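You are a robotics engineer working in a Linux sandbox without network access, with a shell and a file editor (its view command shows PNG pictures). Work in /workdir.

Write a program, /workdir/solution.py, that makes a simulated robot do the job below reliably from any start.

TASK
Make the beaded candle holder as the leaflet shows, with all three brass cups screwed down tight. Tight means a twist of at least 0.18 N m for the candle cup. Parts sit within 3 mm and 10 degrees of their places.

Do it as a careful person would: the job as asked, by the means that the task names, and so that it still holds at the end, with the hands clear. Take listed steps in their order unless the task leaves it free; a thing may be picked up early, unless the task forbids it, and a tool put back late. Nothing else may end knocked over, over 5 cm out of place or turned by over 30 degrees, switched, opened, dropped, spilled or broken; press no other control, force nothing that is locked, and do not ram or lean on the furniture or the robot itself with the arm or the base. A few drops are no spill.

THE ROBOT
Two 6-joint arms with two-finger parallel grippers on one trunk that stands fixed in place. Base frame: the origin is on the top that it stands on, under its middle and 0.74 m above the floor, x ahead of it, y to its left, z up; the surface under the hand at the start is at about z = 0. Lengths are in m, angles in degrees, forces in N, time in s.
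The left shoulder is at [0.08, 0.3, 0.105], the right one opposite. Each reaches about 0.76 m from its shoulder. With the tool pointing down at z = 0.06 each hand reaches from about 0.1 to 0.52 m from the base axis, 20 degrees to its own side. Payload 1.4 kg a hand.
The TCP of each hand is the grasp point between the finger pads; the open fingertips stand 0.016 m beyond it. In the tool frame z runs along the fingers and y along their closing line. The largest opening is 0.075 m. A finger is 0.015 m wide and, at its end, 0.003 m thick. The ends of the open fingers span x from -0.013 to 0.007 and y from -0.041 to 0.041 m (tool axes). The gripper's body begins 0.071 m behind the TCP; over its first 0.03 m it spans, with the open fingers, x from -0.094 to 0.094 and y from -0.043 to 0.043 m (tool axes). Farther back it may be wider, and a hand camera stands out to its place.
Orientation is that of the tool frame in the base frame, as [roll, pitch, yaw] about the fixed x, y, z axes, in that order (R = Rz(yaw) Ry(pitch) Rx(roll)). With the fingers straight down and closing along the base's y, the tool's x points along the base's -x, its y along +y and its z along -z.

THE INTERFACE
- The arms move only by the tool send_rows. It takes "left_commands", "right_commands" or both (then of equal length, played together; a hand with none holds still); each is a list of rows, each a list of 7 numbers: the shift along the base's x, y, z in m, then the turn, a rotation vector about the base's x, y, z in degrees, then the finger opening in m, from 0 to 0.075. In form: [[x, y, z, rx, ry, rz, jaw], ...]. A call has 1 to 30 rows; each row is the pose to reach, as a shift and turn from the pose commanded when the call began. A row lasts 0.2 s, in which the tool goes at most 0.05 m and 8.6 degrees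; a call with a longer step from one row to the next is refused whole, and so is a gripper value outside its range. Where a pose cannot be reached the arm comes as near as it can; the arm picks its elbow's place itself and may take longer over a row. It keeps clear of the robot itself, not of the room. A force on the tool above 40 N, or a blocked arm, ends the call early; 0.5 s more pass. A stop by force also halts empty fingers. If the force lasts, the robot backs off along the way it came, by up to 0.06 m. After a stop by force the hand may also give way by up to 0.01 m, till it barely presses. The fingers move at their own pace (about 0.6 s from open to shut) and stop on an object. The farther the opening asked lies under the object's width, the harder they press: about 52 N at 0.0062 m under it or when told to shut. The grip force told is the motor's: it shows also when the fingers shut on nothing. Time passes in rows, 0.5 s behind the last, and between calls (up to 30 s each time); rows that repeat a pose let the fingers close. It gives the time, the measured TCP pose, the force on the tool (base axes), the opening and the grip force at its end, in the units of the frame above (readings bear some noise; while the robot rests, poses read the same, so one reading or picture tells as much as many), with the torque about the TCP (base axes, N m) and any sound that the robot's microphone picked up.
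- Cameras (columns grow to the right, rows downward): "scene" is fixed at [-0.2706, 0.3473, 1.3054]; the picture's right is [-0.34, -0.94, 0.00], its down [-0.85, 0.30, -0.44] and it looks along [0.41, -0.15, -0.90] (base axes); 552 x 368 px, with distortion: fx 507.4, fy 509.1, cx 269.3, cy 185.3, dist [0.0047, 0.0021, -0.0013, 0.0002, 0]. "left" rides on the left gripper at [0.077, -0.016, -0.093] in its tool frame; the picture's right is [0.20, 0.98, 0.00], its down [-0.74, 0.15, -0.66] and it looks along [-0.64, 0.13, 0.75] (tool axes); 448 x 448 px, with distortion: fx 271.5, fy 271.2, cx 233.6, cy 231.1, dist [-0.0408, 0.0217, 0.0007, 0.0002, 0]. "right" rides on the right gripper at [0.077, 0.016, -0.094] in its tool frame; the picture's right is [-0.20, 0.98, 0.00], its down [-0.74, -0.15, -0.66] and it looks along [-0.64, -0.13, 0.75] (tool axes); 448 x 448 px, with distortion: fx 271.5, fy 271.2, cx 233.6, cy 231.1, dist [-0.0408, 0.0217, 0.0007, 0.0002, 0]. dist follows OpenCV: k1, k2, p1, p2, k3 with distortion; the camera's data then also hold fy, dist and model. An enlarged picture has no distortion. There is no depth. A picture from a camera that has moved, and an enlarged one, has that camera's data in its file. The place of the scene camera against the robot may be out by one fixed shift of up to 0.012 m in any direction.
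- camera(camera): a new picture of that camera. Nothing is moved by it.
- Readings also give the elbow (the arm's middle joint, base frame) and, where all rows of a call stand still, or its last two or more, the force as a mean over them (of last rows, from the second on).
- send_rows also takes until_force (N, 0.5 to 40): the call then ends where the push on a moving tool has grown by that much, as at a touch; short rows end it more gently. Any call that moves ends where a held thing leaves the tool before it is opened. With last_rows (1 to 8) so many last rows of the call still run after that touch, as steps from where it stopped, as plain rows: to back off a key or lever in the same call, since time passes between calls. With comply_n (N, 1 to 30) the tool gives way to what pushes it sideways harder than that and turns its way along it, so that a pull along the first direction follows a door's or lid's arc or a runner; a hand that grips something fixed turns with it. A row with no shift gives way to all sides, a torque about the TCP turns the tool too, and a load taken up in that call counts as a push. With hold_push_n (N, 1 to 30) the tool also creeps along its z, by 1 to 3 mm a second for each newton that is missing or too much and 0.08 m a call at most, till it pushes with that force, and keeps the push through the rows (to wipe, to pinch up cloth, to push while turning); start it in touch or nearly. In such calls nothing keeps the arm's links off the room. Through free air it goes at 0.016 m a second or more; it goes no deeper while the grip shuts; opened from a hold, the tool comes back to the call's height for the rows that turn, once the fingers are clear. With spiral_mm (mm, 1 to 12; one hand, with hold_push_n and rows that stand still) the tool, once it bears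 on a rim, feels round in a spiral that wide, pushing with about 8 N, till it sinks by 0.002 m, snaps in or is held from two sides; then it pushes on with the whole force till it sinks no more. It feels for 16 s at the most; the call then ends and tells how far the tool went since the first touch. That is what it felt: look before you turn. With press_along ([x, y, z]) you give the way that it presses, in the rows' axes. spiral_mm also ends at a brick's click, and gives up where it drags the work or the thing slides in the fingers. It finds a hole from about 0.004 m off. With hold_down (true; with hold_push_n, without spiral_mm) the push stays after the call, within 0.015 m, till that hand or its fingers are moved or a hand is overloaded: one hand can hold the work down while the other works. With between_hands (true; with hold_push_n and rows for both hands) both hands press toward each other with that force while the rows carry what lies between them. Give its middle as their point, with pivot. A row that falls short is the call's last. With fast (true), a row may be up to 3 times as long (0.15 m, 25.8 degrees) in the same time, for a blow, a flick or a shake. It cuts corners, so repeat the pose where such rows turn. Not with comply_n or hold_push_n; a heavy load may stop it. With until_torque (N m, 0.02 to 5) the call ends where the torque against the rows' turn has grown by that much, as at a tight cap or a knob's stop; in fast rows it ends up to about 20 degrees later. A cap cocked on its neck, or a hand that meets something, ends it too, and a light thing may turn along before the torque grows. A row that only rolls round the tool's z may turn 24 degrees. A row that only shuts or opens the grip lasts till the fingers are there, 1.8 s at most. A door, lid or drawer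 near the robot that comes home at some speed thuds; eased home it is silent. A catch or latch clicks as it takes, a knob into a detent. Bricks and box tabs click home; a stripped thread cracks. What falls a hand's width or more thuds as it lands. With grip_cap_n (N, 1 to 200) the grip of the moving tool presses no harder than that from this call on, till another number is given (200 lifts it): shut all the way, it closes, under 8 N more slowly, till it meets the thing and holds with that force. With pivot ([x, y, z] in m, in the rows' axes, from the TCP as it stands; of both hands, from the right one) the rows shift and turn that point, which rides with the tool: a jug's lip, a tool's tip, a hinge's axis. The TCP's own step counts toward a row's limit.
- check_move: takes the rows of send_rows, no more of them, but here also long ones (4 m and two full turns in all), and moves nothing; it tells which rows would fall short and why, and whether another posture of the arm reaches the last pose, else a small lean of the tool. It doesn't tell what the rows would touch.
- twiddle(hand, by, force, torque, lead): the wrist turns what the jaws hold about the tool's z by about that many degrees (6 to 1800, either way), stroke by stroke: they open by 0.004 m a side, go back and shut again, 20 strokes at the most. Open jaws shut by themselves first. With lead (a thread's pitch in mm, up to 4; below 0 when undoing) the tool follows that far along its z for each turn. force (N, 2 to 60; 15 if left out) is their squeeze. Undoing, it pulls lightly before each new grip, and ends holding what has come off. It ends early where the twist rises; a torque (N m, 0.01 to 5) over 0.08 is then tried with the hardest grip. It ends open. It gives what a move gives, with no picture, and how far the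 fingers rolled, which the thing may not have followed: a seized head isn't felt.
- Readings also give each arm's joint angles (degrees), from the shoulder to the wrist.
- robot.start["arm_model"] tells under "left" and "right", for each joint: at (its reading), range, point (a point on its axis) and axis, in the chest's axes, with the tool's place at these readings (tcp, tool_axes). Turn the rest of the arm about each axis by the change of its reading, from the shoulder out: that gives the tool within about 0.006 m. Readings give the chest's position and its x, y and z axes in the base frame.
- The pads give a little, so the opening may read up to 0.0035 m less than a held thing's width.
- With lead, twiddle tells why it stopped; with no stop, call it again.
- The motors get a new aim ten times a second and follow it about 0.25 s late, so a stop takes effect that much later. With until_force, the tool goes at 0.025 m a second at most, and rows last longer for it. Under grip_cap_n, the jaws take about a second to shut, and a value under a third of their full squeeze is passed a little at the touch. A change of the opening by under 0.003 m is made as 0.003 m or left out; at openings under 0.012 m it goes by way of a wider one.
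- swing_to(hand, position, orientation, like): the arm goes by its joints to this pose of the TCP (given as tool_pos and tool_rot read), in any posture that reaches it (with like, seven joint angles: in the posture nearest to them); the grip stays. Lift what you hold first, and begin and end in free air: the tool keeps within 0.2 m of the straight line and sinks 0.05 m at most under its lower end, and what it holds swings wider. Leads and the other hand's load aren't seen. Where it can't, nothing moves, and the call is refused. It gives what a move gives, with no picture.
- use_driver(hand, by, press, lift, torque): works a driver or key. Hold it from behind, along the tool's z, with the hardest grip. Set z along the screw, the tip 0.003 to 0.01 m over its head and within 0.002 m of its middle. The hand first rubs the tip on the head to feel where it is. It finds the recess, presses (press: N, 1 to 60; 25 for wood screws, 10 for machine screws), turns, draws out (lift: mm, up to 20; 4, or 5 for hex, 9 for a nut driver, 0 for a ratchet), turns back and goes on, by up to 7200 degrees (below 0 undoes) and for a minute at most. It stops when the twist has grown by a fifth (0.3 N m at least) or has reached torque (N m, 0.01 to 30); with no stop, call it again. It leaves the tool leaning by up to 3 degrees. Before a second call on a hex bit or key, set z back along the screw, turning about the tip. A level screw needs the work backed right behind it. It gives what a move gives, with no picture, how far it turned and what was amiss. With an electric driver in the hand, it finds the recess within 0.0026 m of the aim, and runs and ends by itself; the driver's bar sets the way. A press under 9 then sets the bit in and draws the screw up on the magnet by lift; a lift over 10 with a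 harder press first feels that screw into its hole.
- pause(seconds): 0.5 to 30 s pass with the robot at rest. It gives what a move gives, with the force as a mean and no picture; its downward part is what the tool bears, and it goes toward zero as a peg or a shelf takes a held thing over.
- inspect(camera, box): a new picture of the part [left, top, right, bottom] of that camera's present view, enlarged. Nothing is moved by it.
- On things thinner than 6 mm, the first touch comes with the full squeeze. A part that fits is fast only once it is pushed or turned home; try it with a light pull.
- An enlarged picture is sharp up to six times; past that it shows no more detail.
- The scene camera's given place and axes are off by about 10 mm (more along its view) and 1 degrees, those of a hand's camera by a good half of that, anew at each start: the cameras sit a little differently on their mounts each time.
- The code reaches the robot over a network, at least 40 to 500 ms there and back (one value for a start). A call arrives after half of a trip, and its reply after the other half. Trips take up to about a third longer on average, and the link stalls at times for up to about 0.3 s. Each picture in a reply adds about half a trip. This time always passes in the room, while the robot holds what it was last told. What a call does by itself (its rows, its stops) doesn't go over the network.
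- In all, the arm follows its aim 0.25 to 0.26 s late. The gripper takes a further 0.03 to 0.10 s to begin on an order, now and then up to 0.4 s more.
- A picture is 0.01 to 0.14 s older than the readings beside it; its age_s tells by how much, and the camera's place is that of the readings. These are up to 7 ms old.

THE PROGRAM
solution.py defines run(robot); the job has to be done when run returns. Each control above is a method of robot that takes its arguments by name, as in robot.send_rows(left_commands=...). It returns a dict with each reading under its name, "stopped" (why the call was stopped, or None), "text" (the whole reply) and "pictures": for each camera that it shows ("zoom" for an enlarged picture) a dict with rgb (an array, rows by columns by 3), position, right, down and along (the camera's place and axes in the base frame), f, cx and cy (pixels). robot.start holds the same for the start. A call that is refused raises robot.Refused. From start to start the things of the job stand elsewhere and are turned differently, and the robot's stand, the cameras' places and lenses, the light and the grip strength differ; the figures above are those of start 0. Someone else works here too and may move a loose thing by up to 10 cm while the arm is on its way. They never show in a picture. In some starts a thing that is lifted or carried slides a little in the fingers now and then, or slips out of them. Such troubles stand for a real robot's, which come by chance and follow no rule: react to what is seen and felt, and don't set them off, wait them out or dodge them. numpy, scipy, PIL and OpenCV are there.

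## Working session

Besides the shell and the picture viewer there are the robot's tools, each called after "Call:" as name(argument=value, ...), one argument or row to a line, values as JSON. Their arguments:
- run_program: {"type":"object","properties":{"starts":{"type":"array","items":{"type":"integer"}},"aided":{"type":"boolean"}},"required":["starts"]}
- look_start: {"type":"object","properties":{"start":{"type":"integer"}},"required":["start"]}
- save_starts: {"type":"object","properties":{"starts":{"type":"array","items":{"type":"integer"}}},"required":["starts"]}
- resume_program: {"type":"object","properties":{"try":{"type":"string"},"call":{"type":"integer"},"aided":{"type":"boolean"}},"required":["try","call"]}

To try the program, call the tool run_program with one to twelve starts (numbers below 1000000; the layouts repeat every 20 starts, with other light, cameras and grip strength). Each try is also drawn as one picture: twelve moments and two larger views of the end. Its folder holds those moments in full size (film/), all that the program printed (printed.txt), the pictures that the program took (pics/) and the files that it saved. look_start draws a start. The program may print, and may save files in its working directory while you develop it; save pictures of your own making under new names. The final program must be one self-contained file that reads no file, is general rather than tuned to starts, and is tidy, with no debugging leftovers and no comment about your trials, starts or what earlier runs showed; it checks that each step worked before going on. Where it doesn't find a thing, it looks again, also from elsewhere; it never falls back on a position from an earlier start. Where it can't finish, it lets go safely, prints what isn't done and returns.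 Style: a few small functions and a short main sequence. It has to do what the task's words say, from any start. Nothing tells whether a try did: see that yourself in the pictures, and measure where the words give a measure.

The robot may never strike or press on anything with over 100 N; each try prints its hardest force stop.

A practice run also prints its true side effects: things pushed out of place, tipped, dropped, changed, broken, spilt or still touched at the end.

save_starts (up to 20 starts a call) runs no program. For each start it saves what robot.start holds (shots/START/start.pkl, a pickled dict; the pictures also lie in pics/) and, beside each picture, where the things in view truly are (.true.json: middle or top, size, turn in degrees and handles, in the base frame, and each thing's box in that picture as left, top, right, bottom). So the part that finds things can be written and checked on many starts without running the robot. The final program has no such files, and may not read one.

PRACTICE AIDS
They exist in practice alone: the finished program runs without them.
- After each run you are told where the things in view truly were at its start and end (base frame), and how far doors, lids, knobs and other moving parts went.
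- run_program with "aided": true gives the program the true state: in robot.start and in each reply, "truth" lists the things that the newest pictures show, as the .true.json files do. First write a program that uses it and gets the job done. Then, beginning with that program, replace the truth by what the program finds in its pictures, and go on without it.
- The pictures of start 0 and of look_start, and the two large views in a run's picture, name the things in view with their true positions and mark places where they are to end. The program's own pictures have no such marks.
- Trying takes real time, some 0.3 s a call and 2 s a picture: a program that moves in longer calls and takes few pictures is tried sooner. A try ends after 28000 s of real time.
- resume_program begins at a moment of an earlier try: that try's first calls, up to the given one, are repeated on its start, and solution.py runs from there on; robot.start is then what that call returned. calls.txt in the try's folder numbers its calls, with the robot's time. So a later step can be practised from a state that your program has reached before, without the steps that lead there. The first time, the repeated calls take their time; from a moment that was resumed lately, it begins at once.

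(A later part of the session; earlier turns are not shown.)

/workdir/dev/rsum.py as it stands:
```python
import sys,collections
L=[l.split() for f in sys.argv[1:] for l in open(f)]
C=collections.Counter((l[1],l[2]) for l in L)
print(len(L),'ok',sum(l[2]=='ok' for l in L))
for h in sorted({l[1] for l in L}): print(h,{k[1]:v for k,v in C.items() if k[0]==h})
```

View /workdir/runs/046_start203/film.png

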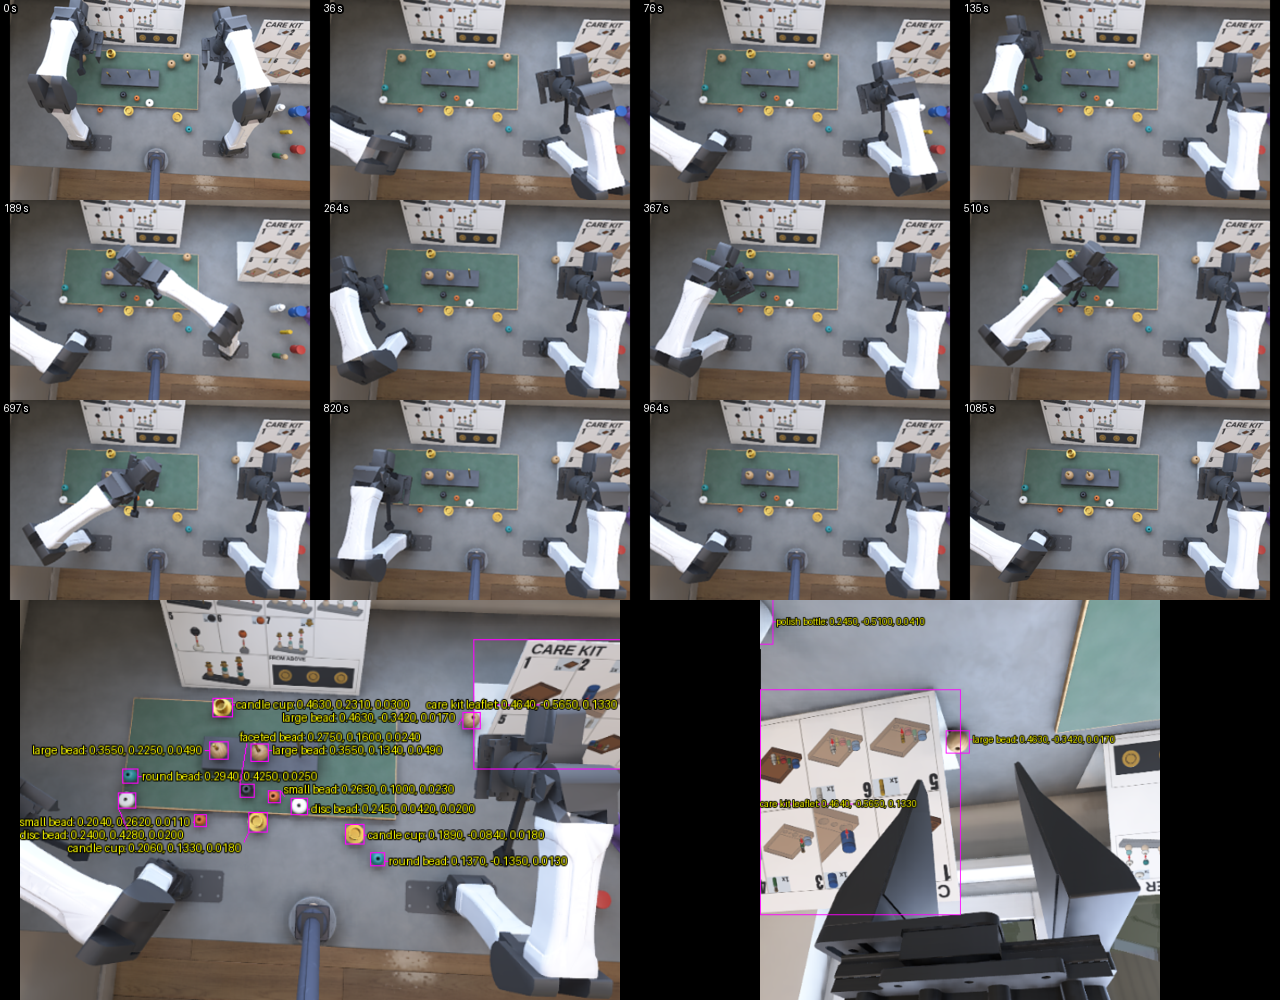

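```bash
cd /workdir/dev; ls /tmp/r1.txt /tmp/r2.txt && python rsum.py /tmp/r1.txt /tmp/r2.txt; grep -hv ' ok ' /tmp/r1.txt /tmp/r2.txt | sort -k2,3 | head -70; sed -n 1,200p mock.py | head -150
```

```text
/tmp/r1.txt
/tmp/r2.txt
600 ok 549
None {'ok': 338, 'unseen': 16, 'unseennograsp': 1, 'nograsp': 4}
base {'nograsp': 8, 'ok': 1, 'unseennograsp': 1}
board {'nograsp': 3, 'ok': 69}
foot {'ok': 79, 'nograsp': 2}
leaflet {'nograsp': 6, 'ok': 23, 'unseen': 1, 'unseennograsp': 2}
part {'ok': 39, 'nograsp': 6}
pole {'nograsp': 1}
138 None nograsp small [ 0.508 -0.327] [0.35 0.13]
140 None nograsp faceted [0.126 0.366] [0.3  0.19]
333 None nograsp small [0.129 0.37 ] [0.35 0.14]
476 None nograsp faceted [0.235 0.214] [0.3  0.19]
110 None unseen small [0.032 0.114] [0.36 0.14]
126 None unseen faceted [-0.207  0.518] [0.31 0.24]
149 None unseen large [ 0.18  -0.421] [0.36 0.03]
218 None unseen disc [-0.001 -0.088] [0.36 0.13]
23 None unseen small [0.027 0.101] [0.36 0.14]
323 None unseen round [-0.031 -0.133] [0.36 0.14]
34 None unseen disc [0.238 0.784] [0.35 0.13]
358 None unseen disc [ 0.181 -0.361] [0.36 0.13]
461 None unseen large [-0.006  0.639] [0.36 0.13]
462 None unseen large [0.482 0.759] [0.35 0.13]
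525 None unseen round [0.203 0.753] [0.35 0.14]
553 None unseen disc [0.082 0.844] [0.35 0.13]
56 None unseen disc [0.039 0.123] [0.3  0.19]
566 None unseen small [0.148 0.759] [0.3  0.23]
568 None unseen disc [0.03  0.459] [0.31 0.19]
6 None unseen faceted [0.047 0.945] [0.31 0.24]
9 None unseennograsp large [ 0.506 -0.436] [0.35 0.04]
120 base nograsp small [0.113 0.296] [0.3  0.19]
145 base nograsp large [0.121 0.341] [0.35 0.14]
495 base nograsp round [0.116 0.23 ] [0.3  0.09]
526 base nograsp disc [0.119 0.351] [0.3  0.24]
561 base nograsp round [0.116 0.372] [0.36 0.14]
572 base nograsp small [0.113 0.378] [0.31 0.09]
582 base nograsp round [0.115 0.311] [0.35 0.13]
73 base nograsp small [0.114 0.357] [0.35 0.14]
306 base unseennograsp disc [ 0.118 -0.348] [0.3  0.23]
0 board nograsp small [0.161 0.385] [0.31 0.18]
2 board nograsp disc [0.207 0.218] [0.36 0.13]
500 board nograsp small [0.164 0.384] [0.31 0.18]
337 foot nograsp round [0.409 0.063] [0.36 0.13]
493 foot nograsp small [0.412 0.019] [0.36 0.14]
10 leaflet nograsp faceted [0.503 0.126] [0.35 0.13]
200 leaflet nograsp disc [0.456 0.091] [0.31 0.18]
286 leaflet nograsp disc [0.465 0.353] [0.31 0.24]
405 leaflet nograsp disc [0.504 0.254] [0.36 0.14]
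450 leaflet nograsp small [0.512 0.35 ] [0.35 0.14]
485 leaflet nograsp disc [0.506 0.253] [0.36 0.14]
174 leaflet unseen small [ 0.519 -0.04 ] [0.36 0.14]
321 leaflet unseennograsp faceted [ 0.678 -0.083] [0.35 0.14]
458 leaflet unseennograsp small [ 0.665 -0.141] [0.36 0.13]
220 part nograsp round [ 0.17  -0.083] [0.3  0.18]
316 part nograsp faceted [0.229 0.218] [0.29 0.19]
473 part nograsp small [0.185 0.357] [0.35 0.14]
515 part nograsp small [0.18  0.274] [0.3  0.08]
556 part nograsp large [0.365 0.075] [0.3  0.18]
70 part nograsp round [0.159 0.267] [0.35 0.13]
116 pole nograsp large [ 0.066 -0.002] [0.3  0.19]
"""kinematic fuzz: python mock.py FIRST LAST MODE [v]   MODE: 0 = layouts, no troubles; 1 = layouts + troubles; 2 = random layouts + troubles"""
import os; os.environ['OMP_NUM_THREADS']=os.environ['OPENBLAS_NUM_THREADS']='1'
exec(open("/workdir/dev/off.py").read())
import collections, traceback
from scipy.spatial.transform import Rotation as Rot
cv2.setNumThreads(1)
K={k.name:k for k in KINDS}
VERB=sys.argv[4:]==['v']
def tilt_of(p): return angle_between(p[:3,2],Z)
def log(*a,**k):
    if VERB and a and a[0] in('STEP','pick','stand','SEEN'): print_(W.n,*[np.round(x,1) if isinstance(x,(np.ndarray,float)) else x for x in a])
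print_=print
def print(*a):
    W.events.append(' '.join(map(str,a)))
    if VERB: print_(W.n,'**',*a, where())
def where(): 
    e=sys.exc_info()[2]
    return '>'.join(f.name for f in traceback.extract_tb(e)[2:]) if e else ''
def rest_on(kind,xy,tilt,az):
    R=turn(Z*az)@turn(Y*tilt); z=W.bench.ground(np.array([*xy,0]))-apply(R,kind.points)[:,2].min()
    return shift([*xy,z])@R
def random_tilt(kind,rng):
    if kind is CUP: return rng.choice([0,50,50,110]) if W.wild else rng.choice([0,50])
    if kind is DISC: return rng.choice([0,0,0,90])
    return rng.choice([0,rng.uniform(45,135)])
class World:
    class Refused(Exception): pass
    def __init__(s,seed,mode):
        global W; W=s; s.rng=rng=np.random.default_rng(seed); s.mode=mode; s.n=0; s.events=[]; s.worst=(1,None); s.wild=mode>2
        T=truth(seed); f=[t for t in T if t['name']=='slate foot'][0]['centre']
        if mode>1: f=[rng.choice([.305,.355]),rng.choice([.035,.085,.135,.185,.235])]
        f=np.array(f[:2])+rng.normal(0,.004,2)
        b=s.bench=Bench.__new__(Bench); b.foot=level_pose([*f,0]); b.board=b.foot.copy(); b.loose=[]; b.stacks=[[],[],[]]
        b.leaflet=level_pose([f[0]+.167,f[1]+rng.uniform(-.05,.05),rng.uniform(-4,4)])
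        b.arms=[mkarm(h,rng.normal(0,1,17)*[.3,.4,.4,2.2,1.5,2.5,.005,.003,.003,0,0,0,0,0,0,0,0]) for h in SHOULDER]
        s.arm=dict(zip(SHOULDER,b.arms))
        want=[k for k,_ in ORDER]
        if mode<2:
            for t in T:
                if t['name'] in K and K[t['name']] in want:
                    k=K[t['name']]; want.remove(k); b.loose.append(Part(k,rest_on(k,t['centre'][:2],t['tilt'],rng.uniform(0,360))))
        for k in want: s.drop(k,None,0,tilt=random_tilt(k,rng) if rng.random()<.35 else 0,apart=.02)
        s.q={'left':np.array([-.4,25.2,75.2,80.5,0,0]),'right':np.array([11.9,25.2,74.1,81.9,0,-11.9])}
        st=pickle.load(open(f'/workdir/shots/{seed%20}/start.pkl','rb'))
        for h in SHOULDER:
            a=mkarm(h); a.reply=st; s.q[h]=backward(shift(-SHOULDER[h])@a.read_pose())
        s.jaw={h:.075 for h in SHOULDER}; s.held={h:None for h in SHOULDER}; s.turned=0; s.tight=[]
        s.start=s.reading()
    def drop(s,kind,near,spread,tilt=None,apart=.003):
        b=s.bench
        for i in range(2000):
            xy=near[:2]+s.rng.uniform(-1,1,2)*spread*(1+i/50) if near is not None else s.rng.uniform([.11,-.29],[.55,.58])
            p=np.array([*xy,0.]); p[2]=b.ground(p)
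            if b.distance(p[None]+Z*.015)[0]>kind.bulk+apart and p[2]<.02 and .11<p[0]<.56 and -.3<p[1]<.6 and np.hypot(*xy)>.15 and (p[2]>0 or b.ground(p+rings([(kind.bulk,0)],8)).max()==0): break
        b.loose.append(Part(kind,rest_on(kind,xy,random_tilt(kind,s.rng) if tilt is None else tilt,s.rng.uniform(0,360)))); return b.loose[-1]
    def tool(s,h): return s.arm[h].pose_at(s.q[h])
    def reading(s,stopped=None):
        r={'stopped':stopped,'text':'','pictures':{'left':None,'right':None}}
        for h in SHOULDER:
            p=shift(SHOULDER[h])@forward(s.q[h])
            r.update({h+'_tool_pos':p[:3,3],h+'_tool_rot':Rot.from_matrix(p[:3,:3]).as_euler('xyz',degrees=True),h+'_opening':s.jaw[h],h+'_wrist_force':[0,0,0],h+'_moment':[0,0,.5*(s.turned>=300 and s.held[h] is not None)]})
        return r
    def on_rod(s,h):
        if s.held[h]:
            p=s.tool(h)@s.held[h].pose
            for r,tip in enumerate(apply(s.bench.foot,RODS)):
                if np.hypot(*(p[:2,3]-tip[:2]))<.007 and p[2,3]-s.held[h].kind.height/2<tip[2]: return r
    def send_rows(s,left_commands=None,right_commands=None,**o):
        s.n+=1; h='left' if left_commands else 'right'; rows=np.array(left_commands or right_commands); b=s.bench; rng=s.rng
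        if s.n>6000: raise SystemExit('endless')
        o0=shift(SHOULDER[h])@forward(s.q[h]); last=o0; stopped=None
        stop_at=rng.integers(len(rows)) if s.mode and rng.random()<.006 and abs(rows[:,:3]).max()>0 and s.on_rod(h) is None else -1
        for n,row in enumerate(rows):
            p=turn(row[3:6])@o0; p[:3,3]=o0[:3,3]+row[:3]
            if gap(p,last)>.05 or np.linalg.norm(rotation_vector(p@inverse(last)))>8.6: raise s.Refused('long step')
            last=p; q=backward(shift(-SHOULDER[h])@p)
            if joint_room(q)<-1.0: s.events.append(f'LIMIT {h} {q.round(0)} '+'>'.join(f.name for f in traceback.extract_stack()[-6:-3]))
            if joint_room(q)<-3: break
            if s.held[h] and s.held[h].kind is CUP and s.on_rod(h) is not None:
                s.turned+=-rotation_vector(s.arm[h].pose_at(q)@inverse(s.tool(h)))[2]
                if s.turned>=300 and 'until_torque' in o: stopped='torque'; s.q[h]=q; break
            s.q[h]=q
            if n%3==0: s.check(h)
            if n==stop_at: stopped='mock stop'; break
        jaw=rows[-1,6]
        if s.held[h] and jaw>0: s.release(h)
        if jaw==0 and not s.held[h] and s.jaw[h]>0: s.grab(h)
        if not s.held[h]: s.jaw[h]=jaw
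        elif s.mode and s.on_rod(h) is None and abs(rows[:,:3]).max()>.03:
            u=rng.random()
            if u<.015: s.drop(s.held[h].kind,s.tool(h)[:3,3],.06); s.held[h]=None; s.jaw[h]=0; stopped='left the fingers'
            elif u<.06: s.held[h].pose=shift(rng.normal(0,.002,3)*[1,0,1])@s.held[h].pose@turn(Y*rng.normal(0,10))
        if s.mode and abs(rows[:,:3]).max()>.1 and rng.random()<.03 and b.loose:
            p=b.loose.pop(rng.integers(len(b.loose))); s.drop(p.kind,p.pose[:3,3],.07,apart=.01)
        return s.reading(stopped)
    def check(s,h):
        b=s.bench; arm=s.arm[h]; t=s.tool(h)[:3,3]
        ign=[p for p in b.loose if np.linalg.norm(p.pose[:3,3]-t)<.035]+[r for r,tip in enumerate(apply(b.foot,RODS)) if np.hypot(*(tip-t)[:2])<.03]
        hand=hand_spheres(arm,s.jaw[h]); c=b.clearance(arm,s.q[h],hand,ign)[0]
        if c<s.worst[0] and (s.mode<2 or s.n>4): s.worst=(c,s.n,'>'.join(f.name for f in traceback.extract_stack()[-8:-4]))
    def grab(s,h):
        b=s.bench; t=s.tool(h); at=apply(t,Z*.008)
        for p in b.loose:
            if np.linalg.norm(p.pose[:3,3]-at)<.022:
                b.loose.remove(p); s.held[h]=Part(p.kind,inverse(t)@p.pose); s.turned=0
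                s.jaw[h]=p.kind.grip_width-.002 if abs(s.held[h].pose[1,2])<.4 else np.ptp(s.held[h].points()[:,1])-.002; return
        for r,tip in enumerate(apply(b.foot,RODS)):
            if b.stacks[r][-1:]==[CUP] and np.linalg.norm(tip+Z*.02-at)<.02:
                b.stacks[r].pop(); s.held[h]=Part(CUP,inverse(t)@shift(tip+Z*.01)); s.jaw[h]=CUP.grip_width-.002
    def release(s,h):
        r=s.on_rod(h); k=s.held[h].kind; p=s.tool(h)@s.held[h].pose; s.held[h]=None
        if r is not None: s.bench.stacks[r].append(k)
        else:
            t=tilt_of(p); t=min(t,180-t) if k is not CUP else t
            if t<25: s.bench.loose.append(Part(k,rest_on(k,p[:2,3],0,0)))
            else: s.drop(k,p[:3,3],.01)
_st=pickle.load(open('/workdir/shots/0/start.pkl','rb')); _V={}
for h in SHOULDER:
    a=mkarm(h); a.reply=_st; a.swing=0; _V[h]=View(a,_st['pictures'][h]).__dict__
View.__init__=lambda v,arm,p:v.__dict__.update(_V[arm.hand],arm=arm)
Arm.look=lambda a:None
def fingertip_marks(arm): return []
def spot_foot(v,*a): return np.array([*W.bench.foot[:2,3],0])
def calibrate(arms,*a):
    for a,b in zip(arms,W.bench.arms): a.error=b.error.copy()
    return W.bench.foot,W.bench.board,3000,.3
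def spot_leaflet(*a): return W.bench.leaflet
def spot_parts(bench,views): return [(.5,p.kind,np.array([*p.pose[:2,3],bench.ground(p.pose[:3,3])])+W.rng.normal(0,.003,3)*[1,1,0]) for p in W.bench.loose]
def fit_site(*a): return W.bench.foot
def find_part(arm,kind,point,span,turns):
    for p in W.bench.loose+[Part(p.kind,W.bench.foot@p.pose) for p in W.bench.stacked()]:
        if p.kind is kind and np.linalg.norm(p.pose[:3,3]-point)<span+.004: return p.pose
def look_at_load(arm):
    check_grip(arm); kind,pose=arm.load.kind,W.held[arm.hand].pose
    if kind is not CUP and pose[:3, 2] @ [-0.3, 0, -1] < 0: pose = pose @ turn(X * 180)
    arm.load = Part(kind, pose @ turn(Z * (bearing(pose[1, :3]) - 90))); W.held[arm.hand].pose=arm.load.pose
if __name__=='__main__':
    for seed in range(int(sys.argv[1]),int(sys.argv[2])+1):
        t0=time.time(); w=World(seed,int(sys.argv[3]))
        try: run(w)
        except (Exception,SystemExit) as e: w.events.append('CRASH '+traceback.format_exc()[-400:])
        ok=[[k for k,r in ORDER if r==n] for n in range(3)]==w.bench.stacks
        c=collections.Counter(e.replace('Trouble: ','') for e in w.events if 'mock stop' not in e and 'not where it was' not in e and 'left the fingers' not in e and 'Not done' not in e)
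        print_(seed,'ok' if ok else 'FAIL',w.n,f'{time.time()-t0:.0f}s',len(w.events),np.round(w.worst[0]*1e3),w.worst[1:] if w.worst[0]<0 else '',dict(c),flush=True)
        if VERB: print_(w.bench.foot[:2,3],[(p.kind.name,p.pose[:3,3].round(3),round(tilt_of(p.pose))) for p in w.bench.loose],w.worst)
```

Call:
run_program(
  starts=[220,223,224,225,227,229,231,232,233,234,236,238],
  aided=false,
)

```text
start 220: the program ran to its end; ended at 1811 s after 774 calls; force stops 0; side effects: none; picture: runs/049_start220/film.png
truly, at the start (base frame, m): large bead middle [0.399, -0.076, 0.029], turned 160.0 degrees; small bead middle [0.143, 0.377, 0.011], turned 54.0 degrees; large bead middle [0.237, 0.54, 0.017], turned -95.0 degrees; disc bead middle [0.381, 0.068, 0.02], turned -86.0 degrees; round bead middle [0.232, 0.053, 0.025], turned -120.0 degrees; large bead middle [0.114, -0.025, 0.017], turned 179.0 degrees; round bead middle [0.153, 0.03, 0.013], turned -104.0 degrees; disc bead middle [0.267, 0.385, 0.02], turned 167.0 degrees; faceted bead middle [0.197, 0.408, 0.024], turned 139.0 degrees; small bead middle [0.199, -0.166, 0.011], turned -147.0 degrees; candle cup middle [0.157, 0.198, 0.019], turned 54.0 degrees; candle cup middle [0.395, 0.36, 0.03], turned -18.0 degrees; candle cup middle [0.139, -0.104, 0.018], turned -100.0 degrees; slate foot middle [0.305, 0.185, 0.086], turned -90.0 degrees; candle holder leaflet middle [0.565, 0.222, 0.133], turned -93.0 degrees; candle board middle [0.305, 0.185, 0.006], turned -90.0 degrees
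truly, at the end (base frame, m): large bead middle [0.304, 0.184, 0.048], turned -162.0 degrees; small bead middle [0.305, 0.094, 0.141], turned 6.0 degrees; large bead middle [0.305, 0.275, 0.048], turned -153.0 degrees; disc bead middle [0.305, 0.094, 0.099], turned -132.0 degrees; round bead middle [0.305, 0.094, 0.078], turned -87.0 degrees; large bead middle [0.305, 0.095, 0.048], turned 100.0 degrees; disc bead middle [0.306, 0.184, 0.073], turned 117.0 degrees; faceted bead middle [0.305, 0.094, 0.119], turned 30.0 degrees; candle cup middle [0.305, 0.094, 0.17], turned -62.0 degrees; candle cup middle [0.305, 0.274, 0.104], turned -47.0 degrees; candle cup middle [0.305, 0.184, 0.125], turned -66.0 degrees; polish bottle middle [0.195, -0.46, 0.041], turned -90.0 degrees; care kit leaflet middle [0.414, -0.515, 0.133], turned -90.0 degrees; oil vial middle [0.095, -0.495, 0.034], turned -90.0 degrees; slate foot middle [0.305, 0.184, 0.086], turned -90.0 degrees; candle board middle [0.305, 0.185, 0.006], turned -90.0 degrees

start 223: the program ran to its end; ended at 1383 s after 751 calls; force stops 0; side effects: none; picture: runs/049_start223/film.png
truly, at the start (base frame, m): large bead middle [0.426, -0.048, 0.029], turned -41.0 degrees; small bead middle [0.204, 0.262, 0.011], turned -14.0 degrees; large bead middle [0.436, 0.362, 0.029], turned 100.0 degrees; disc bead middle [0.245, 0.042, 0.02], turned -95.0 degrees; large bead middle [0.462, -0.118, 0.029], turned -77.0 degrees; round bead middle [0.137, -0.135, 0.013], turned 41.0 degrees; faceted bead middle [0.275, 0.16, 0.024], turned -139.0 degrees; small bead middle [0.263, 0.1, 0.023], turned -17.0 degrees; candle cup middle [0.206, 0.133, 0.018], turned 90.0 degrees; candle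 cup middle [0.189, -0.084, 0.018], turned 166.0 degrees; candle cup middle [0.463, 0.231, 0.03], turned -7.0 degrees; slate foot middle [0.355, 0.135, 0.086], turned -90.0 degrees; candle board middle [0.355, 0.135, 0.006], turned -90.0 degrees; candle holder leaflet middle [0.614, 0.125, 0.133], turned -90.0 degrees; polish bottle middle [0.245, -0.51, 0.041], turned -90.0 degrees; care kit leaflet middle [0.464, -0.565, 0.133], turned -90.0 degrees
truly, at the end (base frame, m): large bead middle [0.355, 0.134, 0.048], turned -17.0 degrees; small bead middle [0.354, 0.044, 0.141], turned -78.0 degrees; large bead middle [0.356, 0.224, 0.048], turned 73.0 degrees; disc bead middle [0.354, 0.134, 0.073], turned -64.0 degrees; round bead middle [0.354, 0.134, 0.094], turned 53.0 degrees; large bead middle [0.355, 0.045, 0.048], turned -49.0 degrees; round bead middle [0.354, 0.044, 0.078], turned 48.0 degrees; disc bead middle [0.354, 0.044, 0.099], turned -122.0 degrees; faceted bead middle [0.354, 0.045, 0.119], turned -167.0 degrees; candle cup middle [0.355, 0.224, 0.104], turned 100.0 degrees; candle cup middle [0.355, 0.134, 0.125], turned -174.0 degrees; candle cup middle [0.355, 0.044, 0.17], turned -14.0 degrees; polish bottle middle [0.245, -0.51, 0.041], turned -90.0 degrees; care kit leaflet middle [0.464, -0.565, 0.133], turned -90.0 degrees; slate foot middle [0.355, 0.134, 0.086], turned -90.0 degrees; candle board middle [0.355, 0.135, 0.006], turned -90.0 degrees

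start 224: the program ran to its end; ended at 1601 s after 880 calls; force stops 0; side effects: none; picture: runs/049_start224/film.png
truly, at the start (base frame, m): large bead middle [0.194, -0.063, 0.017], turned -128.0 degrees; small bead middle [0.449, 0.27, 0.023], turned -137.0 degrees; large bead middle [0.337, 0.525, 0.018], turned 39.0 degrees; disc bead middle [0.261, 0.222, 0.02], turned 133.0 degrees; round bead middle [0.171, 0.275, 0.013], turned 72.0 degrees; large bead middle [0.357, -0.226, 0.017], turned -143.0 degrees; round bead middle [0.2, -0.196, 0.013], turned -85.0 degrees; disc bead middle [0.238, 0.476, 0.008], turned -31.0 degrees; faceted bead middle [0.341, 0.393, 0.024], turned 162.0 degrees; small bead middle [0.374, -0.025, 0.023], turned 78.0 degrees; candle cup middle [0.412, 0.414, 0.03], turned 77.0 degrees; candle cup middle [0.249, 0.307, 0.03], turned 15.0 degrees; candle cup middle [0.207, 0.051, 0.02], turned 158.0 degrees; slate foot middle [0.355, 0.135, 0.086], turned -90.0 degrees; candle board middle [0.355, 0.135, 0.006], turned -90.0 degrees; candle holder leaflet middle [0.613, 0.093, 0.133], turned -86.0 degrees
truly, at the end (base frame, m): large bead middle [0.354, 0.046, 0.048], turned -135.0 degrees; large bead middle [0.355, 0.225, 0.048], turned -50.0 degrees; disc bead middle [0.354, 0.046, 0.099], turned 105.0 degrees; round bead middle [0.355, 0.135, 0.094], turned 114.0 degrees; large bead middle [0.355, 0.134, 0.048], turned -105.0 degrees; round bead middle [0.354, 0.045, 0.078], turned -51.0 degrees; disc bead middle [0.355, 0.135, 0.073], turned -103.0 degrees; faceted bead middle [0.353, 0.045, 0.119], turned 104.0 degrees; small bead middle [0.353, 0.045, 0.141], turned 28.0 degrees; candle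 cup middle [0.355, 0.225, 0.104], turned 25.0 degrees; candle cup middle [0.354, 0.045, 0.17], turned -88.0 degrees; candle cup middle [0.355, 0.135, 0.125], turned -70.0 degrees; polish bottle middle [0.245, -0.51, 0.041], turned -90.0 degrees; care kit leaflet middle [0.464, -0.565, 0.133], turned -90.0 degrees; slate foot middle [0.355, 0.135, 0.086], turned -90.0 degrees
Trouble: the large bead is not where it was

start 225: the program ran to its end; ended at 1615 s after 838 calls; force stops 0; side effects: none; picture: runs/049_start225/film.png
truly, at the start (base frame, m): large bead middle [0.405, -0.046, 0.029], turned -61.0 degrees; small bead middle [0.254, 0.084, 0.023], turned 144.0 degrees; large bead middle [0.176, 0.317, 0.017], turned 155.0 degrees; disc bead middle [0.375, -0.168, 0.02], turned 120.0 degrees; round bead middle [0.44, 0.493, 0.013], turned -70.0 degrees; large bead middle [0.193, -0.071, 0.017], turned 99.0 degrees; round bead middle [0.457, -0.164, 0.025], turned -79.0 degrees; disc bead middle [0.438, 0.258, 0.02], turned -107.0 degrees; faceted bead middle [0.212, 0.138, 0.015], turned -31.0 degrees; small bead middle [0.439, -0.229, 0.011], turned 54.0 degrees; candle cup middle [0.29, 0.323, 0.03], turned 53.0 degrees; candle cup middle [0.27, -0.112, 0.03], turned -77.0 degrees; slate foot middle [0.355, 0.135, 0.086], turned -90.0 degrees; candle board middle [0.355, 0.135, 0.006], turned -90.0 degrees; candle holder leaflet middle [0.615, 0.167, 0.133], turned -90.0 degrees; polish bottle middle [0.245, -0.51, 0.041], turned -90.0 degrees
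truly, at the end (base frame, m): large bead middle [0.356, 0.225, 0.048], turned -33.0 degrees; large bead middle [0.354, 0.045, 0.048], turned -143.0 degrees; disc bead middle [0.355, 0.135, 0.073], turned 157.0 degrees; round bead middle [0.355, 0.135, 0.094], turned -122.0 degrees; large bead middle [0.354, 0.135, 0.048], turned 139.0 degrees; round bead middle [0.356, 0.045, 0.078], turned -48.0 degrees; disc bead middle [0.356, 0.046, 0.099], turned -133.0 degrees; faceted bead middle [0.356, 0.045, 0.119], turned -138.0 degrees; small bead middle [0.356, 0.045, 0.141], turned 81.0 degrees; candle cup middle [0.355, 0.225, 0.104], turned 15.0 degrees; candle cup middle [0.355, 0.045, 0.17], turned 113.0 degrees; candle cup middle [0.355, 0.135, 0.125], turned -64.0 degrees; care kit leaflet middle [0.464, -0.565, 0.133], turned -90.0 degrees
Trouble: the small bead is not where it was

start 227: the program ran to its end; ended at 2062 s after 917 calls; force stops 0; side effects: none; picture: runs/049_start227/film.png
truly, at the start (base frame, m): large bead middle [0.312, -0.078, 0.029], turned 108.0 degrees; small bead middle [0.147, 0.387, 0.011], turned -116.0 degrees; large bead middle [0.207, 0.496, 0.017], turned 168.0 degrees; disc bead middle [0.166, -0.032, 0.015], turned -90.0 degrees; round bead middle [0.194, 0.049, 0.025], turned -39.0 degrees; large bead middle [0.16, -0.196, 0.017], turned 103.0 degrees; round bead middle [0.377, -0.19, 0.013], turned 135.0 degrees; disc bead middle [0.185, 0.122, 0.02], turned 51.0 degrees; faceted bead middle [0.156, 0.233, 0.012], turned 13.0 degrees; small bead middle [0.394, -0.033, 0.023], turned -11.0 degrees; candle cup middle [0.24, 0.314, 0.03], turned 70.0 degrees; candle cup middle [0.126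, 0.029, 0.018], turned -127.0 degrees; candle cup middle [0.226, -0.065, 0.03], turned 9.0 degrees; slate foot middle [0.305, 0.135, 0.086], turned -90.0 degrees; candle board middle [0.305, 0.135, 0.006], turned -90.0 degrees; candle holder leaflet middle [0.572, 0.076, 0.133], turned -93.0 degrees
truly, at the end (base frame, m): large bead middle [0.305, 0.134, 0.048], turned 129.0 degrees; small bead middle [0.304, 0.045, 0.141], turned 117.0 degrees; large bead middle [0.305, 0.224, 0.048], turned 101.0 degrees; disc bead middle [0.304, 0.044, 0.099], turned 163.0 degrees; round bead middle [0.305, 0.044, 0.078], turned -42.0 degrees; large bead middle [0.305, 0.043, 0.048], turned 149.0 degrees; round bead middle [0.306, 0.134, 0.094], turned 118.0 degrees; disc bead middle [0.305, 0.134, 0.073], turned 36.0 degrees; faceted bead middle [0.304, 0.044, 0.119], turned -38.0 degrees; candle cup middle [0.306, 0.224, 0.104], turned 4.0 degrees; candle cup middle [0.305, 0.044, 0.17], turned -150.0 degrees; candle cup middle [0.306, 0.134, 0.125], turned 17.0 degrees; polish bottle middle [0.195, -0.51, 0.041], turned -90.0 degrees; care kit leaflet middle [0.414, -0.565, 0.133], turned -90.0 degrees; oil vial middle [0.095, -0.545, 0.034], turned -90.0 degrees; slate foot middle [0.306, 0.134, 0.086], turned -90.0 degrees
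Trouble: the small bead is not where it was
Trouble: the candle cup is not in the fingers

start 229: the program ran to its end; ended at 1494 s after 773 calls; force stops 0; side effects: none; picture: runs/049_start229/film.png
truly, at the start (base frame, m): large bead middle [0.309, -0.176, 0.029], turned 0.0 degrees; small bead middle [0.45, 0.283, 0.023], turned 44.0 degrees; large bead middle [0.359, 0.469, 0.017], turned 12.0 degrees; disc bead middle [0.263, 0.117, 0.02], turned 64.0 degrees; round bead middle [0.197, 0.262, 0.013], turned 83.0 degrees; large bead middle [0.507, -0.288, 0.017], turned -76.0 degrees; round bead middle [0.277, -0.033, 0.025], turned -106.0 degrees; disc bead middle [0.403, 0.353, 0.015], turned 27.0 degrees; faceted bead middle [0.255, 0.332, 0.024], turned -17.0 degrees; small bead middle [0.166, -0.104, 0.011], turned -105.0 degrees; candle cup middle [0.27, 0.392, 0.018], turned 10.0 degrees; candle cup middle [0.177, -0.215, 0.018], turned 55.0 degrees; candle cup middle [0.377, -0.139, 0.03], turned -146.0 degrees; slate foot middle [0.355, 0.035, 0.086], turned -90.0 degrees; candle board middle [0.355, 0.035, 0.006], turned -90.0 degrees; candle holder leaflet middle [0.615, 0.02, 0.133], turned -89.0 degrees
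truly, at the end (base frame, m): large bead middle [0.355, 0.035, 0.048], turned 22.0 degrees; small bead middle [0.357, 0.125, 0.075], turned 15.0 degrees; large bead middle [0.357, 0.125, 0.048], turned -44.0 degrees; disc bead middle [0.356, 0.035, 0.073], turned 47.0 degrees; round bead middle [0.355, 0.035, 0.094], turned 40.0 degrees; large bead middle [0.355, -0.056, 0.048], turned -43.0 degrees; round bead middle [0.356, -0.055, 0.078], turned -125.0 degrees; disc bead middle [0.356, -0.055, 0.099], turned -102.0 degrees; faceted bead middle [0.356, -0.055, 0.119], turned -124.0 degrees; small bead middle [0.356, -0.055, 0.141], turned -124.0 degrees; candle cup middle [0.356, 0.125, 0.104], turned -65.0 degrees; candle cup middle [0.356, -0.055, 0.17], turned 64.0 degrees; candle cup middle [0.356, 0.035, 0.125], turned 142.0 degrees; polish bottle middle [0.245, -0.61, 0.041], turned -90.0 degrees; slate foot middle [0.356, 0.035, 0.086], turned -90.0 degrees; oil vial middle [0.145, -0.645, 0.034], turned -90.0 degrees

start 231: the program ran to its end; ended at 1911 s after 1064 calls; force stops 0; side effects: none; picture: runs/049_start231/film.png
truly, at the start (base frame, m): large bead middle [0.541, -0.199, 0.018], turned -24.0 degrees; small bead middle [0.185, 0.344, 0.012], turned -42.0 degrees; large bead middle [0.274, 0.288, 0.029], turned 122.0 degrees; disc bead middle [0.381, -0.196, 0.008], turned 46.0 degrees; round bead middle [0.438, 0.417, 0.025], turned -67.0 degrees; large bead middle [0.399, -0.049, 0.029], turned -89.0 degrees; round bead middle [0.232, 0.004, 0.025], turned 87.0 degrees; disc bead middle [0.457, 0.242, 0.02], turned -45.0 degrees; faceted bead middle [0.183, 0.227, 0.012], turned -17.0 degrees; small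 bead middle [0.467, -0.031, 0.023], turned 140.0 degrees; candle cup middle [0.335, 0.437, 0.03], turned -5.0 degrees; candle cup middle [0.326, -0.112, 0.03], turned -107.0 degrees; candle cup middle [0.253, -0.168, 0.03], turned -29.0 degrees; slate foot middle [0.355, 0.135, 0.086], turned -90.0 degrees; candle board middle [0.355, 0.135, 0.006], turned -90.0 degrees; candle holder leaflet middle [0.614, 0.149, 0.133], turned -91.0 degrees
truly, at the end (base frame, m): large bead middle [0.355, 0.045, 0.048], turned -19.0 degrees; small bead middle [0.354, 0.044, 0.141], turned 162.0 degrees; large bead middle [0.355, 0.224, 0.048], turned 94.0 degrees; disc bead middle [0.353, 0.044, 0.099], turned 40.0 degrees; round bead middle [0.354, 0.135, 0.094], turned -105.0 degrees; large bead middle [0.354, 0.135, 0.048], turned -58.0 degrees; round bead middle [0.353, 0.044, 0.078], turned 74.0 degrees; disc bead middle [0.355, 0.134, 0.073], turned -45.0 degrees; faceted bead middle [0.354, 0.044, 0.119], turned -62.0 degrees; small bead middle [0.355, 0.224, 0.075], turned 135.0 degrees; candle cup middle [0.355, 0.225, 0.104], turned -65.0 degrees; candle cup middle [0.355, 0.135, 0.125], turned -96.0 degrees; candle cup middle [0.354, 0.045, 0.17], turned -33.0 degrees; polish bottle middle [0.245, -0.51, 0.041], turned -90.0 degrees; care kit leaflet middle [0.464, -0.565, 0.133], turned -90.0 degrees; slate foot middle [0.355, 0.135, 0.086], turned -90.0 degrees
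Trouble: the arm fell short
Trouble: the round bead is not where it was

start 232: the program ran to its end; ended at 1444 s after 753 calls; force stops 0; side effects: none; picture: runs/049_start232/film.png
truly, at the start (base frame, m): large bead middle [0.392, -0.05, 0.029], turned 156.0 degrees; small bead middle [0.293, 0.285, 0.023], turned 103.0 degrees; large bead middle [0.384, 0.222, 0.029], turned 86.0 degrees; disc bead middle [0.455, -0.208, 0.008], turned -116.0 degrees; large bead middle [0.271, -0.275, 0.017], turned 30.0 degrees; round bead middle [0.153, -0.037, 0.013], turned 119.0 degrees; disc bead middle [0.407, 0.32, 0.02], turned 5.0 degrees; faceted bead middle [0.156, 0.108, 0.012], turned -62.0 degrees; small bead middle [0.218, -0.145, 0.023], turned 138.0 degrees; candle cup middle [0.384, 0.381, 0.03], turned 101.0 degrees; candle cup middle [0.343, 0.284, 0.03], turned 90.0 degrees; candle cup middle [0.144, 0.231, 0.018], turned 37.0 degrees; candle holder leaflet middle [0.561, 0.149, 0.133], turned -91.0 degrees; slate foot middle [0.305, 0.085, 0.086], turned -90.0 degrees; candle board middle [0.305, 0.085, 0.006], turned -90.0 degrees; care kit leaflet middle [0.414, -0.615, 0.133], turned -90.0 degrees
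truly, at the end (base frame, m): large bead middle [0.306, 0.082, 0.048], turned 172.0 degrees; small bead middle [0.304, -0.007, 0.141], turned 43.0 degrees; large bead middle [0.306, 0.173, 0.048], turned 69.0 degrees; disc bead middle [0.305, 0.083, 0.073], turned -77.0 degrees; large bead middle [0.304, -0.007, 0.048], turned 73.0 degrees; round bead middle [0.305, -0.007, 0.078], turned 139.0 degrees; disc bead middle [0.304, -0.007, 0.099], turned 16.0 degrees; faceted bead middle [0.304, -0.007, 0.119], turned -102.0 degrees; candle cup middle [0.307, 0.173, 0.104], turned 42.0 degrees; candle cup middle [0.306, 0.083, 0.125], turned 28.0 degrees; candle cup middle [0.305, -0.007, 0.17], turned -79.0 degrees; polish bottle middle [0.195, -0.56, 0.041], turned -90.0 degrees; care kit leaflet middle [0.414, -0.615, 0.133], turned -90.0 degrees; oil vial middle [0.095, -0.595, 0.034], turned -90.0 degrees; slate foot middle [0.306, 0.083, 0.086], turned -91.0 degrees

start 233: the program ran to its end; ended at 3337 s after 1792 calls; force stops 0; side effects: none; picture: runs/049_start233/film.png
truly, at the start (base frame, m): large bead middle [0.477, -0.117, 0.029], turned -23.0 degrees; small bead middle [0.165, 0.365, 0.011], turned 101.0 degrees; disc bead middle [0.355, -0.2, 0.008], turned -60.0 degrees; round bead middle [0.375, 0.48, 0.013], turned -145.0 degrees; large bead middle [0.199, -0.017, 0.017], turned 141.0 degrees; round bead middle [0.425, -0.051, 0.025], turned 23.0 degrees; disc bead middle [0.216, 0.365, 0.015], turned 128.0 degrees; faceted bead middle [0.412, 0.331, 0.024], turned 109.0 degrees; small bead middle [0.445, 0.012, 0.023], turned 81.0 degrees; candle cup middle [0.292, 0.493, 0.018], turned -77.0 degrees; candle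 cup middle [0.338, -0.053, 0.03], turned -44.0 degrees; candle cup middle [0.229, -0.191, 0.018], turned -145.0 degrees; slate foot middle [0.355, 0.135, 0.086], turned -90.0 degrees; candle board middle [0.355, 0.135, 0.006], turned -90.0 degrees; polish bottle middle [0.245, -0.51, 0.041], turned -90.0 degrees; care kit leaflet middle [0.464, -0.565, 0.133], turned -90.0 degrees
truly, at the end (base frame, m): large bead middle [0.353, 0.045, 0.049], turned -138.0 degrees; small bead middle [0.165, 0.365, 0.011], turned 101.0 degrees; large bead middle [0.354, 0.226, 0.049], turned 16.0 degrees; disc bead middle [0.36, 0.108, 0.077], turned -86.0 degrees; round bead middle [0.355, 0.045, 0.078], turned 139.0 degrees; large bead middle [0.356, 0.106, 0.049], turned 155.0 degrees; round bead middle [0.364, 0.015, 0.046], turned 30.0 degrees; disc bead middle [0.355, 0.136, 0.066], turned 82.0 degrees; faceted bead middle [0.412, 0.331, 0.024], turned 109.0 degrees; small bead middle [0.355, 0.226, 0.076], turned 169.0 degrees; candle cup middle [0.292, 0.493, 0.018], turned -77.0 degrees; candle cup middle [0.338, -0.053, 0.03], turned -44.0 degrees; candle cup middle [0.229, -0.191, 0.018], turned -145.0 degrees; polish bottle middle [0.245, -0.51, 0.041], turned -90.0 degrees; care kit leaflet middle [0.47, -0.566, 0.133], turned -92.0 degrees; slate foot middle [0.355, 0.135, 0.086], turned -90.0 degrees
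Trouble: the large bead is not where it was
Trouble: the large bead is not where it was
Trouble: the large bead is not in its place
Trouble: the large bead is not where it was
Trouble: the large bead is not where it was
Trouble: the large bead is not where it was
Trouble: the large bead is not where it was
Trouble: the disc bead is not in its place
Trouble: something is in the way of the fingers
Trouble: the round bead is not where it was
Trouble: the round bead is not in its place
Trouble: no round bead is to be seen
Trouble: no round bead is to be seen
Trouble: the round bead is not where it was
Trouble: the round bead is not where it was
Trouble: the round bead is not where it was
Trouble: the round bead is not where it was
Trouble: the round bead is not where it was
Trouble: the round bead is not where it was
Trouble: the round bead is not where it was
Trouble: the round bead is not where it was
Not done: the round bead on the middle rod
Not done: the disc bead on the long rod
Not done: the faceted bead on the long rod
Not done: the small bead on the long rod
Not done: the candle cup on the short rod
Not done: the candle cup on the middle rod
Not done: the candle cup on the long rod

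start 234: the program ran to its end; ended at 1746 s after 787 calls; force stops 0; side effects: none; picture: runs/049_start234/film.png
truly, at the start (base frame, m): large bead middle [0.165, 0.028, 0.017], turned -19.0 degrees; disc bead middle [0.272, 0.004, 0.02], turned 113.0 degrees; round bead middle [0.303, 0.479, 0.013], turned -144.0 degrees; large bead middle [0.311, -0.202, 0.017], turned 163.0 degrees; round bead middle [0.453, -0.108, 0.025], turned 12.0 degrees; disc bead middle [0.422, 0.427, 0.02], turned -121.0 degrees; faceted bead middle [0.402, 0.362, 0.024], turned 12.0 degrees; small bead middle [0.438, -0.056, 0.023], turned 116.0 degrees; candle cup middle [0.468, 0.361, 0.03], turned -89.0 degrees; candle cup middle [0.191, -0.083, 0.018], turned -70.0 degrees; candle cup middle [0.215, -0.158, 0.019], turned 87.0 degrees; slate foot middle [0.355, 0.135, 0.086], turned -90.0 degrees; candle board middle [0.355, 0.135, 0.006], turned -90.0 degrees; candle holder leaflet middle [0.622, 0.168, 0.133], turned -89.0 degrees; care kit leaflet middle [0.464, -0.565, 0.133], turned -90.0 degrees
truly, at the end (base frame, m): large bead middle [0.354, 0.224, 0.048], turned 36.0 degrees; small bead middle [0.354, 0.224, 0.075], turned 68.0 degrees; large bead middle [0.354, 0.044, 0.048], turned 101.0 degrees; disc bead middle [0.355, 0.135, 0.073], turned 117.0 degrees; round bead middle [0.355, 0.135, 0.094], turned 150.0 degrees; large bead middle [0.355, 0.135, 0.048], turned 167.0 degrees; round bead middle [0.354, 0.045, 0.078], turned 11.0 degrees; disc bead middle [0.354, 0.045, 0.099], turned 177.0 degrees; faceted bead middle [0.354, 0.044, 0.119], turned -42.0 degrees; small bead middle [0.354, 0.044, 0.141], turned 128.0 degrees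; candle cup middle [0.355, 0.224, 0.104], turned -129.0 degrees; candle cup middle [0.355, 0.134, 0.125], turned -45.0 degrees; candle cup middle [0.355, 0.044, 0.17], turned 83.0 degrees; polish bottle middle [0.245, -0.51, 0.041], turned -90.0 degrees; care kit leaflet middle [0.464, -0.565, 0.133], turned -90.0 degrees; slate foot middle [0.355, 0.134, 0.086], turned -90.0 degrees

start 236: the program ran to its end; ended at 1563 s after 763 calls; force stops 0; side effects: none; picture: runs/049_start236/film.png
truly, at the start (base frame, m): large bead middle [0.407, -0.055, 0.029], turned 158.0 degrees; small bead middle [0.399, 0.383, 0.023], turned -117.0 degrees; large bead middle [0.193, 0.556, 0.017], turned -180.0 degrees; disc bead middle [0.223, 0.055, 0.02], turned 8.0 degrees; round bead middle [0.213, 0.134, 0.025], turned 179.0 degrees; large bead middle [0.146, -0.005, 0.017], turned 66.0 degrees; round bead middle [0.334, -0.15, 0.013], turned -175.0 degrees; faceted bead middle [0.16, 0.363, 0.014], turned -19.0 degrees; small bead middle [0.254, 0.006, 0.023], turned 58.0 degrees; candle cup middle [0.413, 0.284, 0.03], turned 114.0 degrees; candle cup middle [0.213, 0.185, 0.03], turned 90.0 degrees; candle cup middle [0.391, 0.041, 0.03], turned -22.0 degrees; slate foot middle [0.305, 0.185, 0.086], turned -90.0 degrees; candle board middle [0.305, 0.185, 0.006], turned -90.0 degrees; candle holder leaflet middle [0.577, 0.212, 0.133], turned -90.0 degrees; care kit leaflet middle [0.414, -0.515, 0.133], turned -90.0 degrees
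truly, at the end (base frame, m): large bead middle [0.304, 0.185, 0.048], turned -177.0 degrees; small bead middle [0.304, 0.275, 0.075], turned -134.0 degrees; large bead middle [0.304, 0.275, 0.048], turned 114.0 degrees; disc bead middle [0.304, 0.185, 0.073], turned 27.0 degrees; round bead middle [0.304, 0.185, 0.094], turned -130.0 degrees; large bead middle [0.304, 0.095, 0.048], turned 75.0 degrees; round bead middle [0.303, 0.094, 0.078], turned -157.0 degrees; disc bead middle [0.303, 0.095, 0.099], turned 175.0 degrees; faceted bead middle [0.303, 0.095, 0.119], turned -41.0 degrees; small bead middle [0.303, 0.095, 0.141], turned 57.0 degrees; candle cup middle [0.304, 0.094, 0.17], turned 114.0 degrees; candle cup middle [0.305, 0.274, 0.104], turned 82.0 degrees; candle cup middle [0.305, 0.184, 0.125], turned -57.0 degrees; care kit leaflet middle [0.414, -0.515, 0.133], turned -90.0 degrees; slate foot middle [0.305, 0.184, 0.086], turned -90.0 degrees; candle board middle [0.305, 0.185, 0.006], turned -90.0 degrees

start 238: the program ran to its end; ended at 1588 s after 856 calls; force stops 0; side effects: none; picture: runs/049_start238/film.png
truly, at the start (base frame, m): large bead middle [0.415, -0.067, 0.029], turned 97.0 degrees; small bead middle [0.209, 0.34, 0.011], turned 66.0 degrees; large bead middle [0.449, 0.373, 0.029], turned 69.0 degrees; disc bead middle [0.217, -0.203, 0.008], turned 115.0 degrees; round bead middle [0.43, 0.287, 0.025], turned 17.0 degrees; large bead middle [0.381, -0.154, 0.029], turned 148.0 degrees; round bead middle [0.295, -0.2, 0.013], turned -113.0 degrees; disc bead middle [0.381, 0.431, 0.02], turned 77.0 degrees; faceted bead middle [0.465, 0.43, 0.024], turned -99.0 degrees; small bead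 middle [0.456, -0.221, 0.011], turned 71.0 degrees; candle cup middle [0.203, 0.228, 0.018], turned -83.0 degrees; candle cup middle [0.198, -0.01, 0.018], turned -87.0 degrees; candle cup middle [0.248, 0.157, 0.03], turned 133.0 degrees; slate foot middle [0.355, 0.135, 0.086], turned -90.0 degrees; candle board middle [0.355, 0.135, 0.006], turned -90.0 degrees; candle holder leaflet middle [0.614, 0.112, 0.133], turned -93.0 degrees
truly, at the end (base frame, m): large bead middle [0.354, 0.133, 0.048], turned 122.0 degrees; large bead middle [0.355, 0.224, 0.048], turned 22.0 degrees; disc bead middle [0.355, 0.043, 0.099], turned 157.0 degrees; round bead middle [0.354, 0.133, 0.094], turned 71.0 degrees; large bead middle [0.355, 0.043, 0.048], turned 168.0 degrees; round bead middle [0.355, 0.043, 0.078], turned -113.0 degrees; disc bead middle [0.354, 0.134, 0.073], turned 21.0 degrees; faceted bead middle [0.355, 0.043, 0.119], turned -159.0 degrees; small bead middle [0.355, 0.043, 0.141], turned 111.0 degrees; candle cup middle [0.355, 0.043, 0.17], turned -153.0 degrees; candle cup middle [0.355, 0.133, 0.125], turned -68.0 degrees; candle cup middle [0.355, 0.223, 0.104], turned 141.0 degrees; polish bottle middle [0.245, -0.51, 0.041], turned -90.0 degrees; oil vial middle [0.145, -0.545, 0.034], turned -90.0 degrees; care kit leaflet middle [0.464, -0.565, 0.133], turned -90.0 degrees; slate foot middle [0.355, 0.133, 0.086], turned -90.0 degrees
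Trouble: the round bead is not where it was
```

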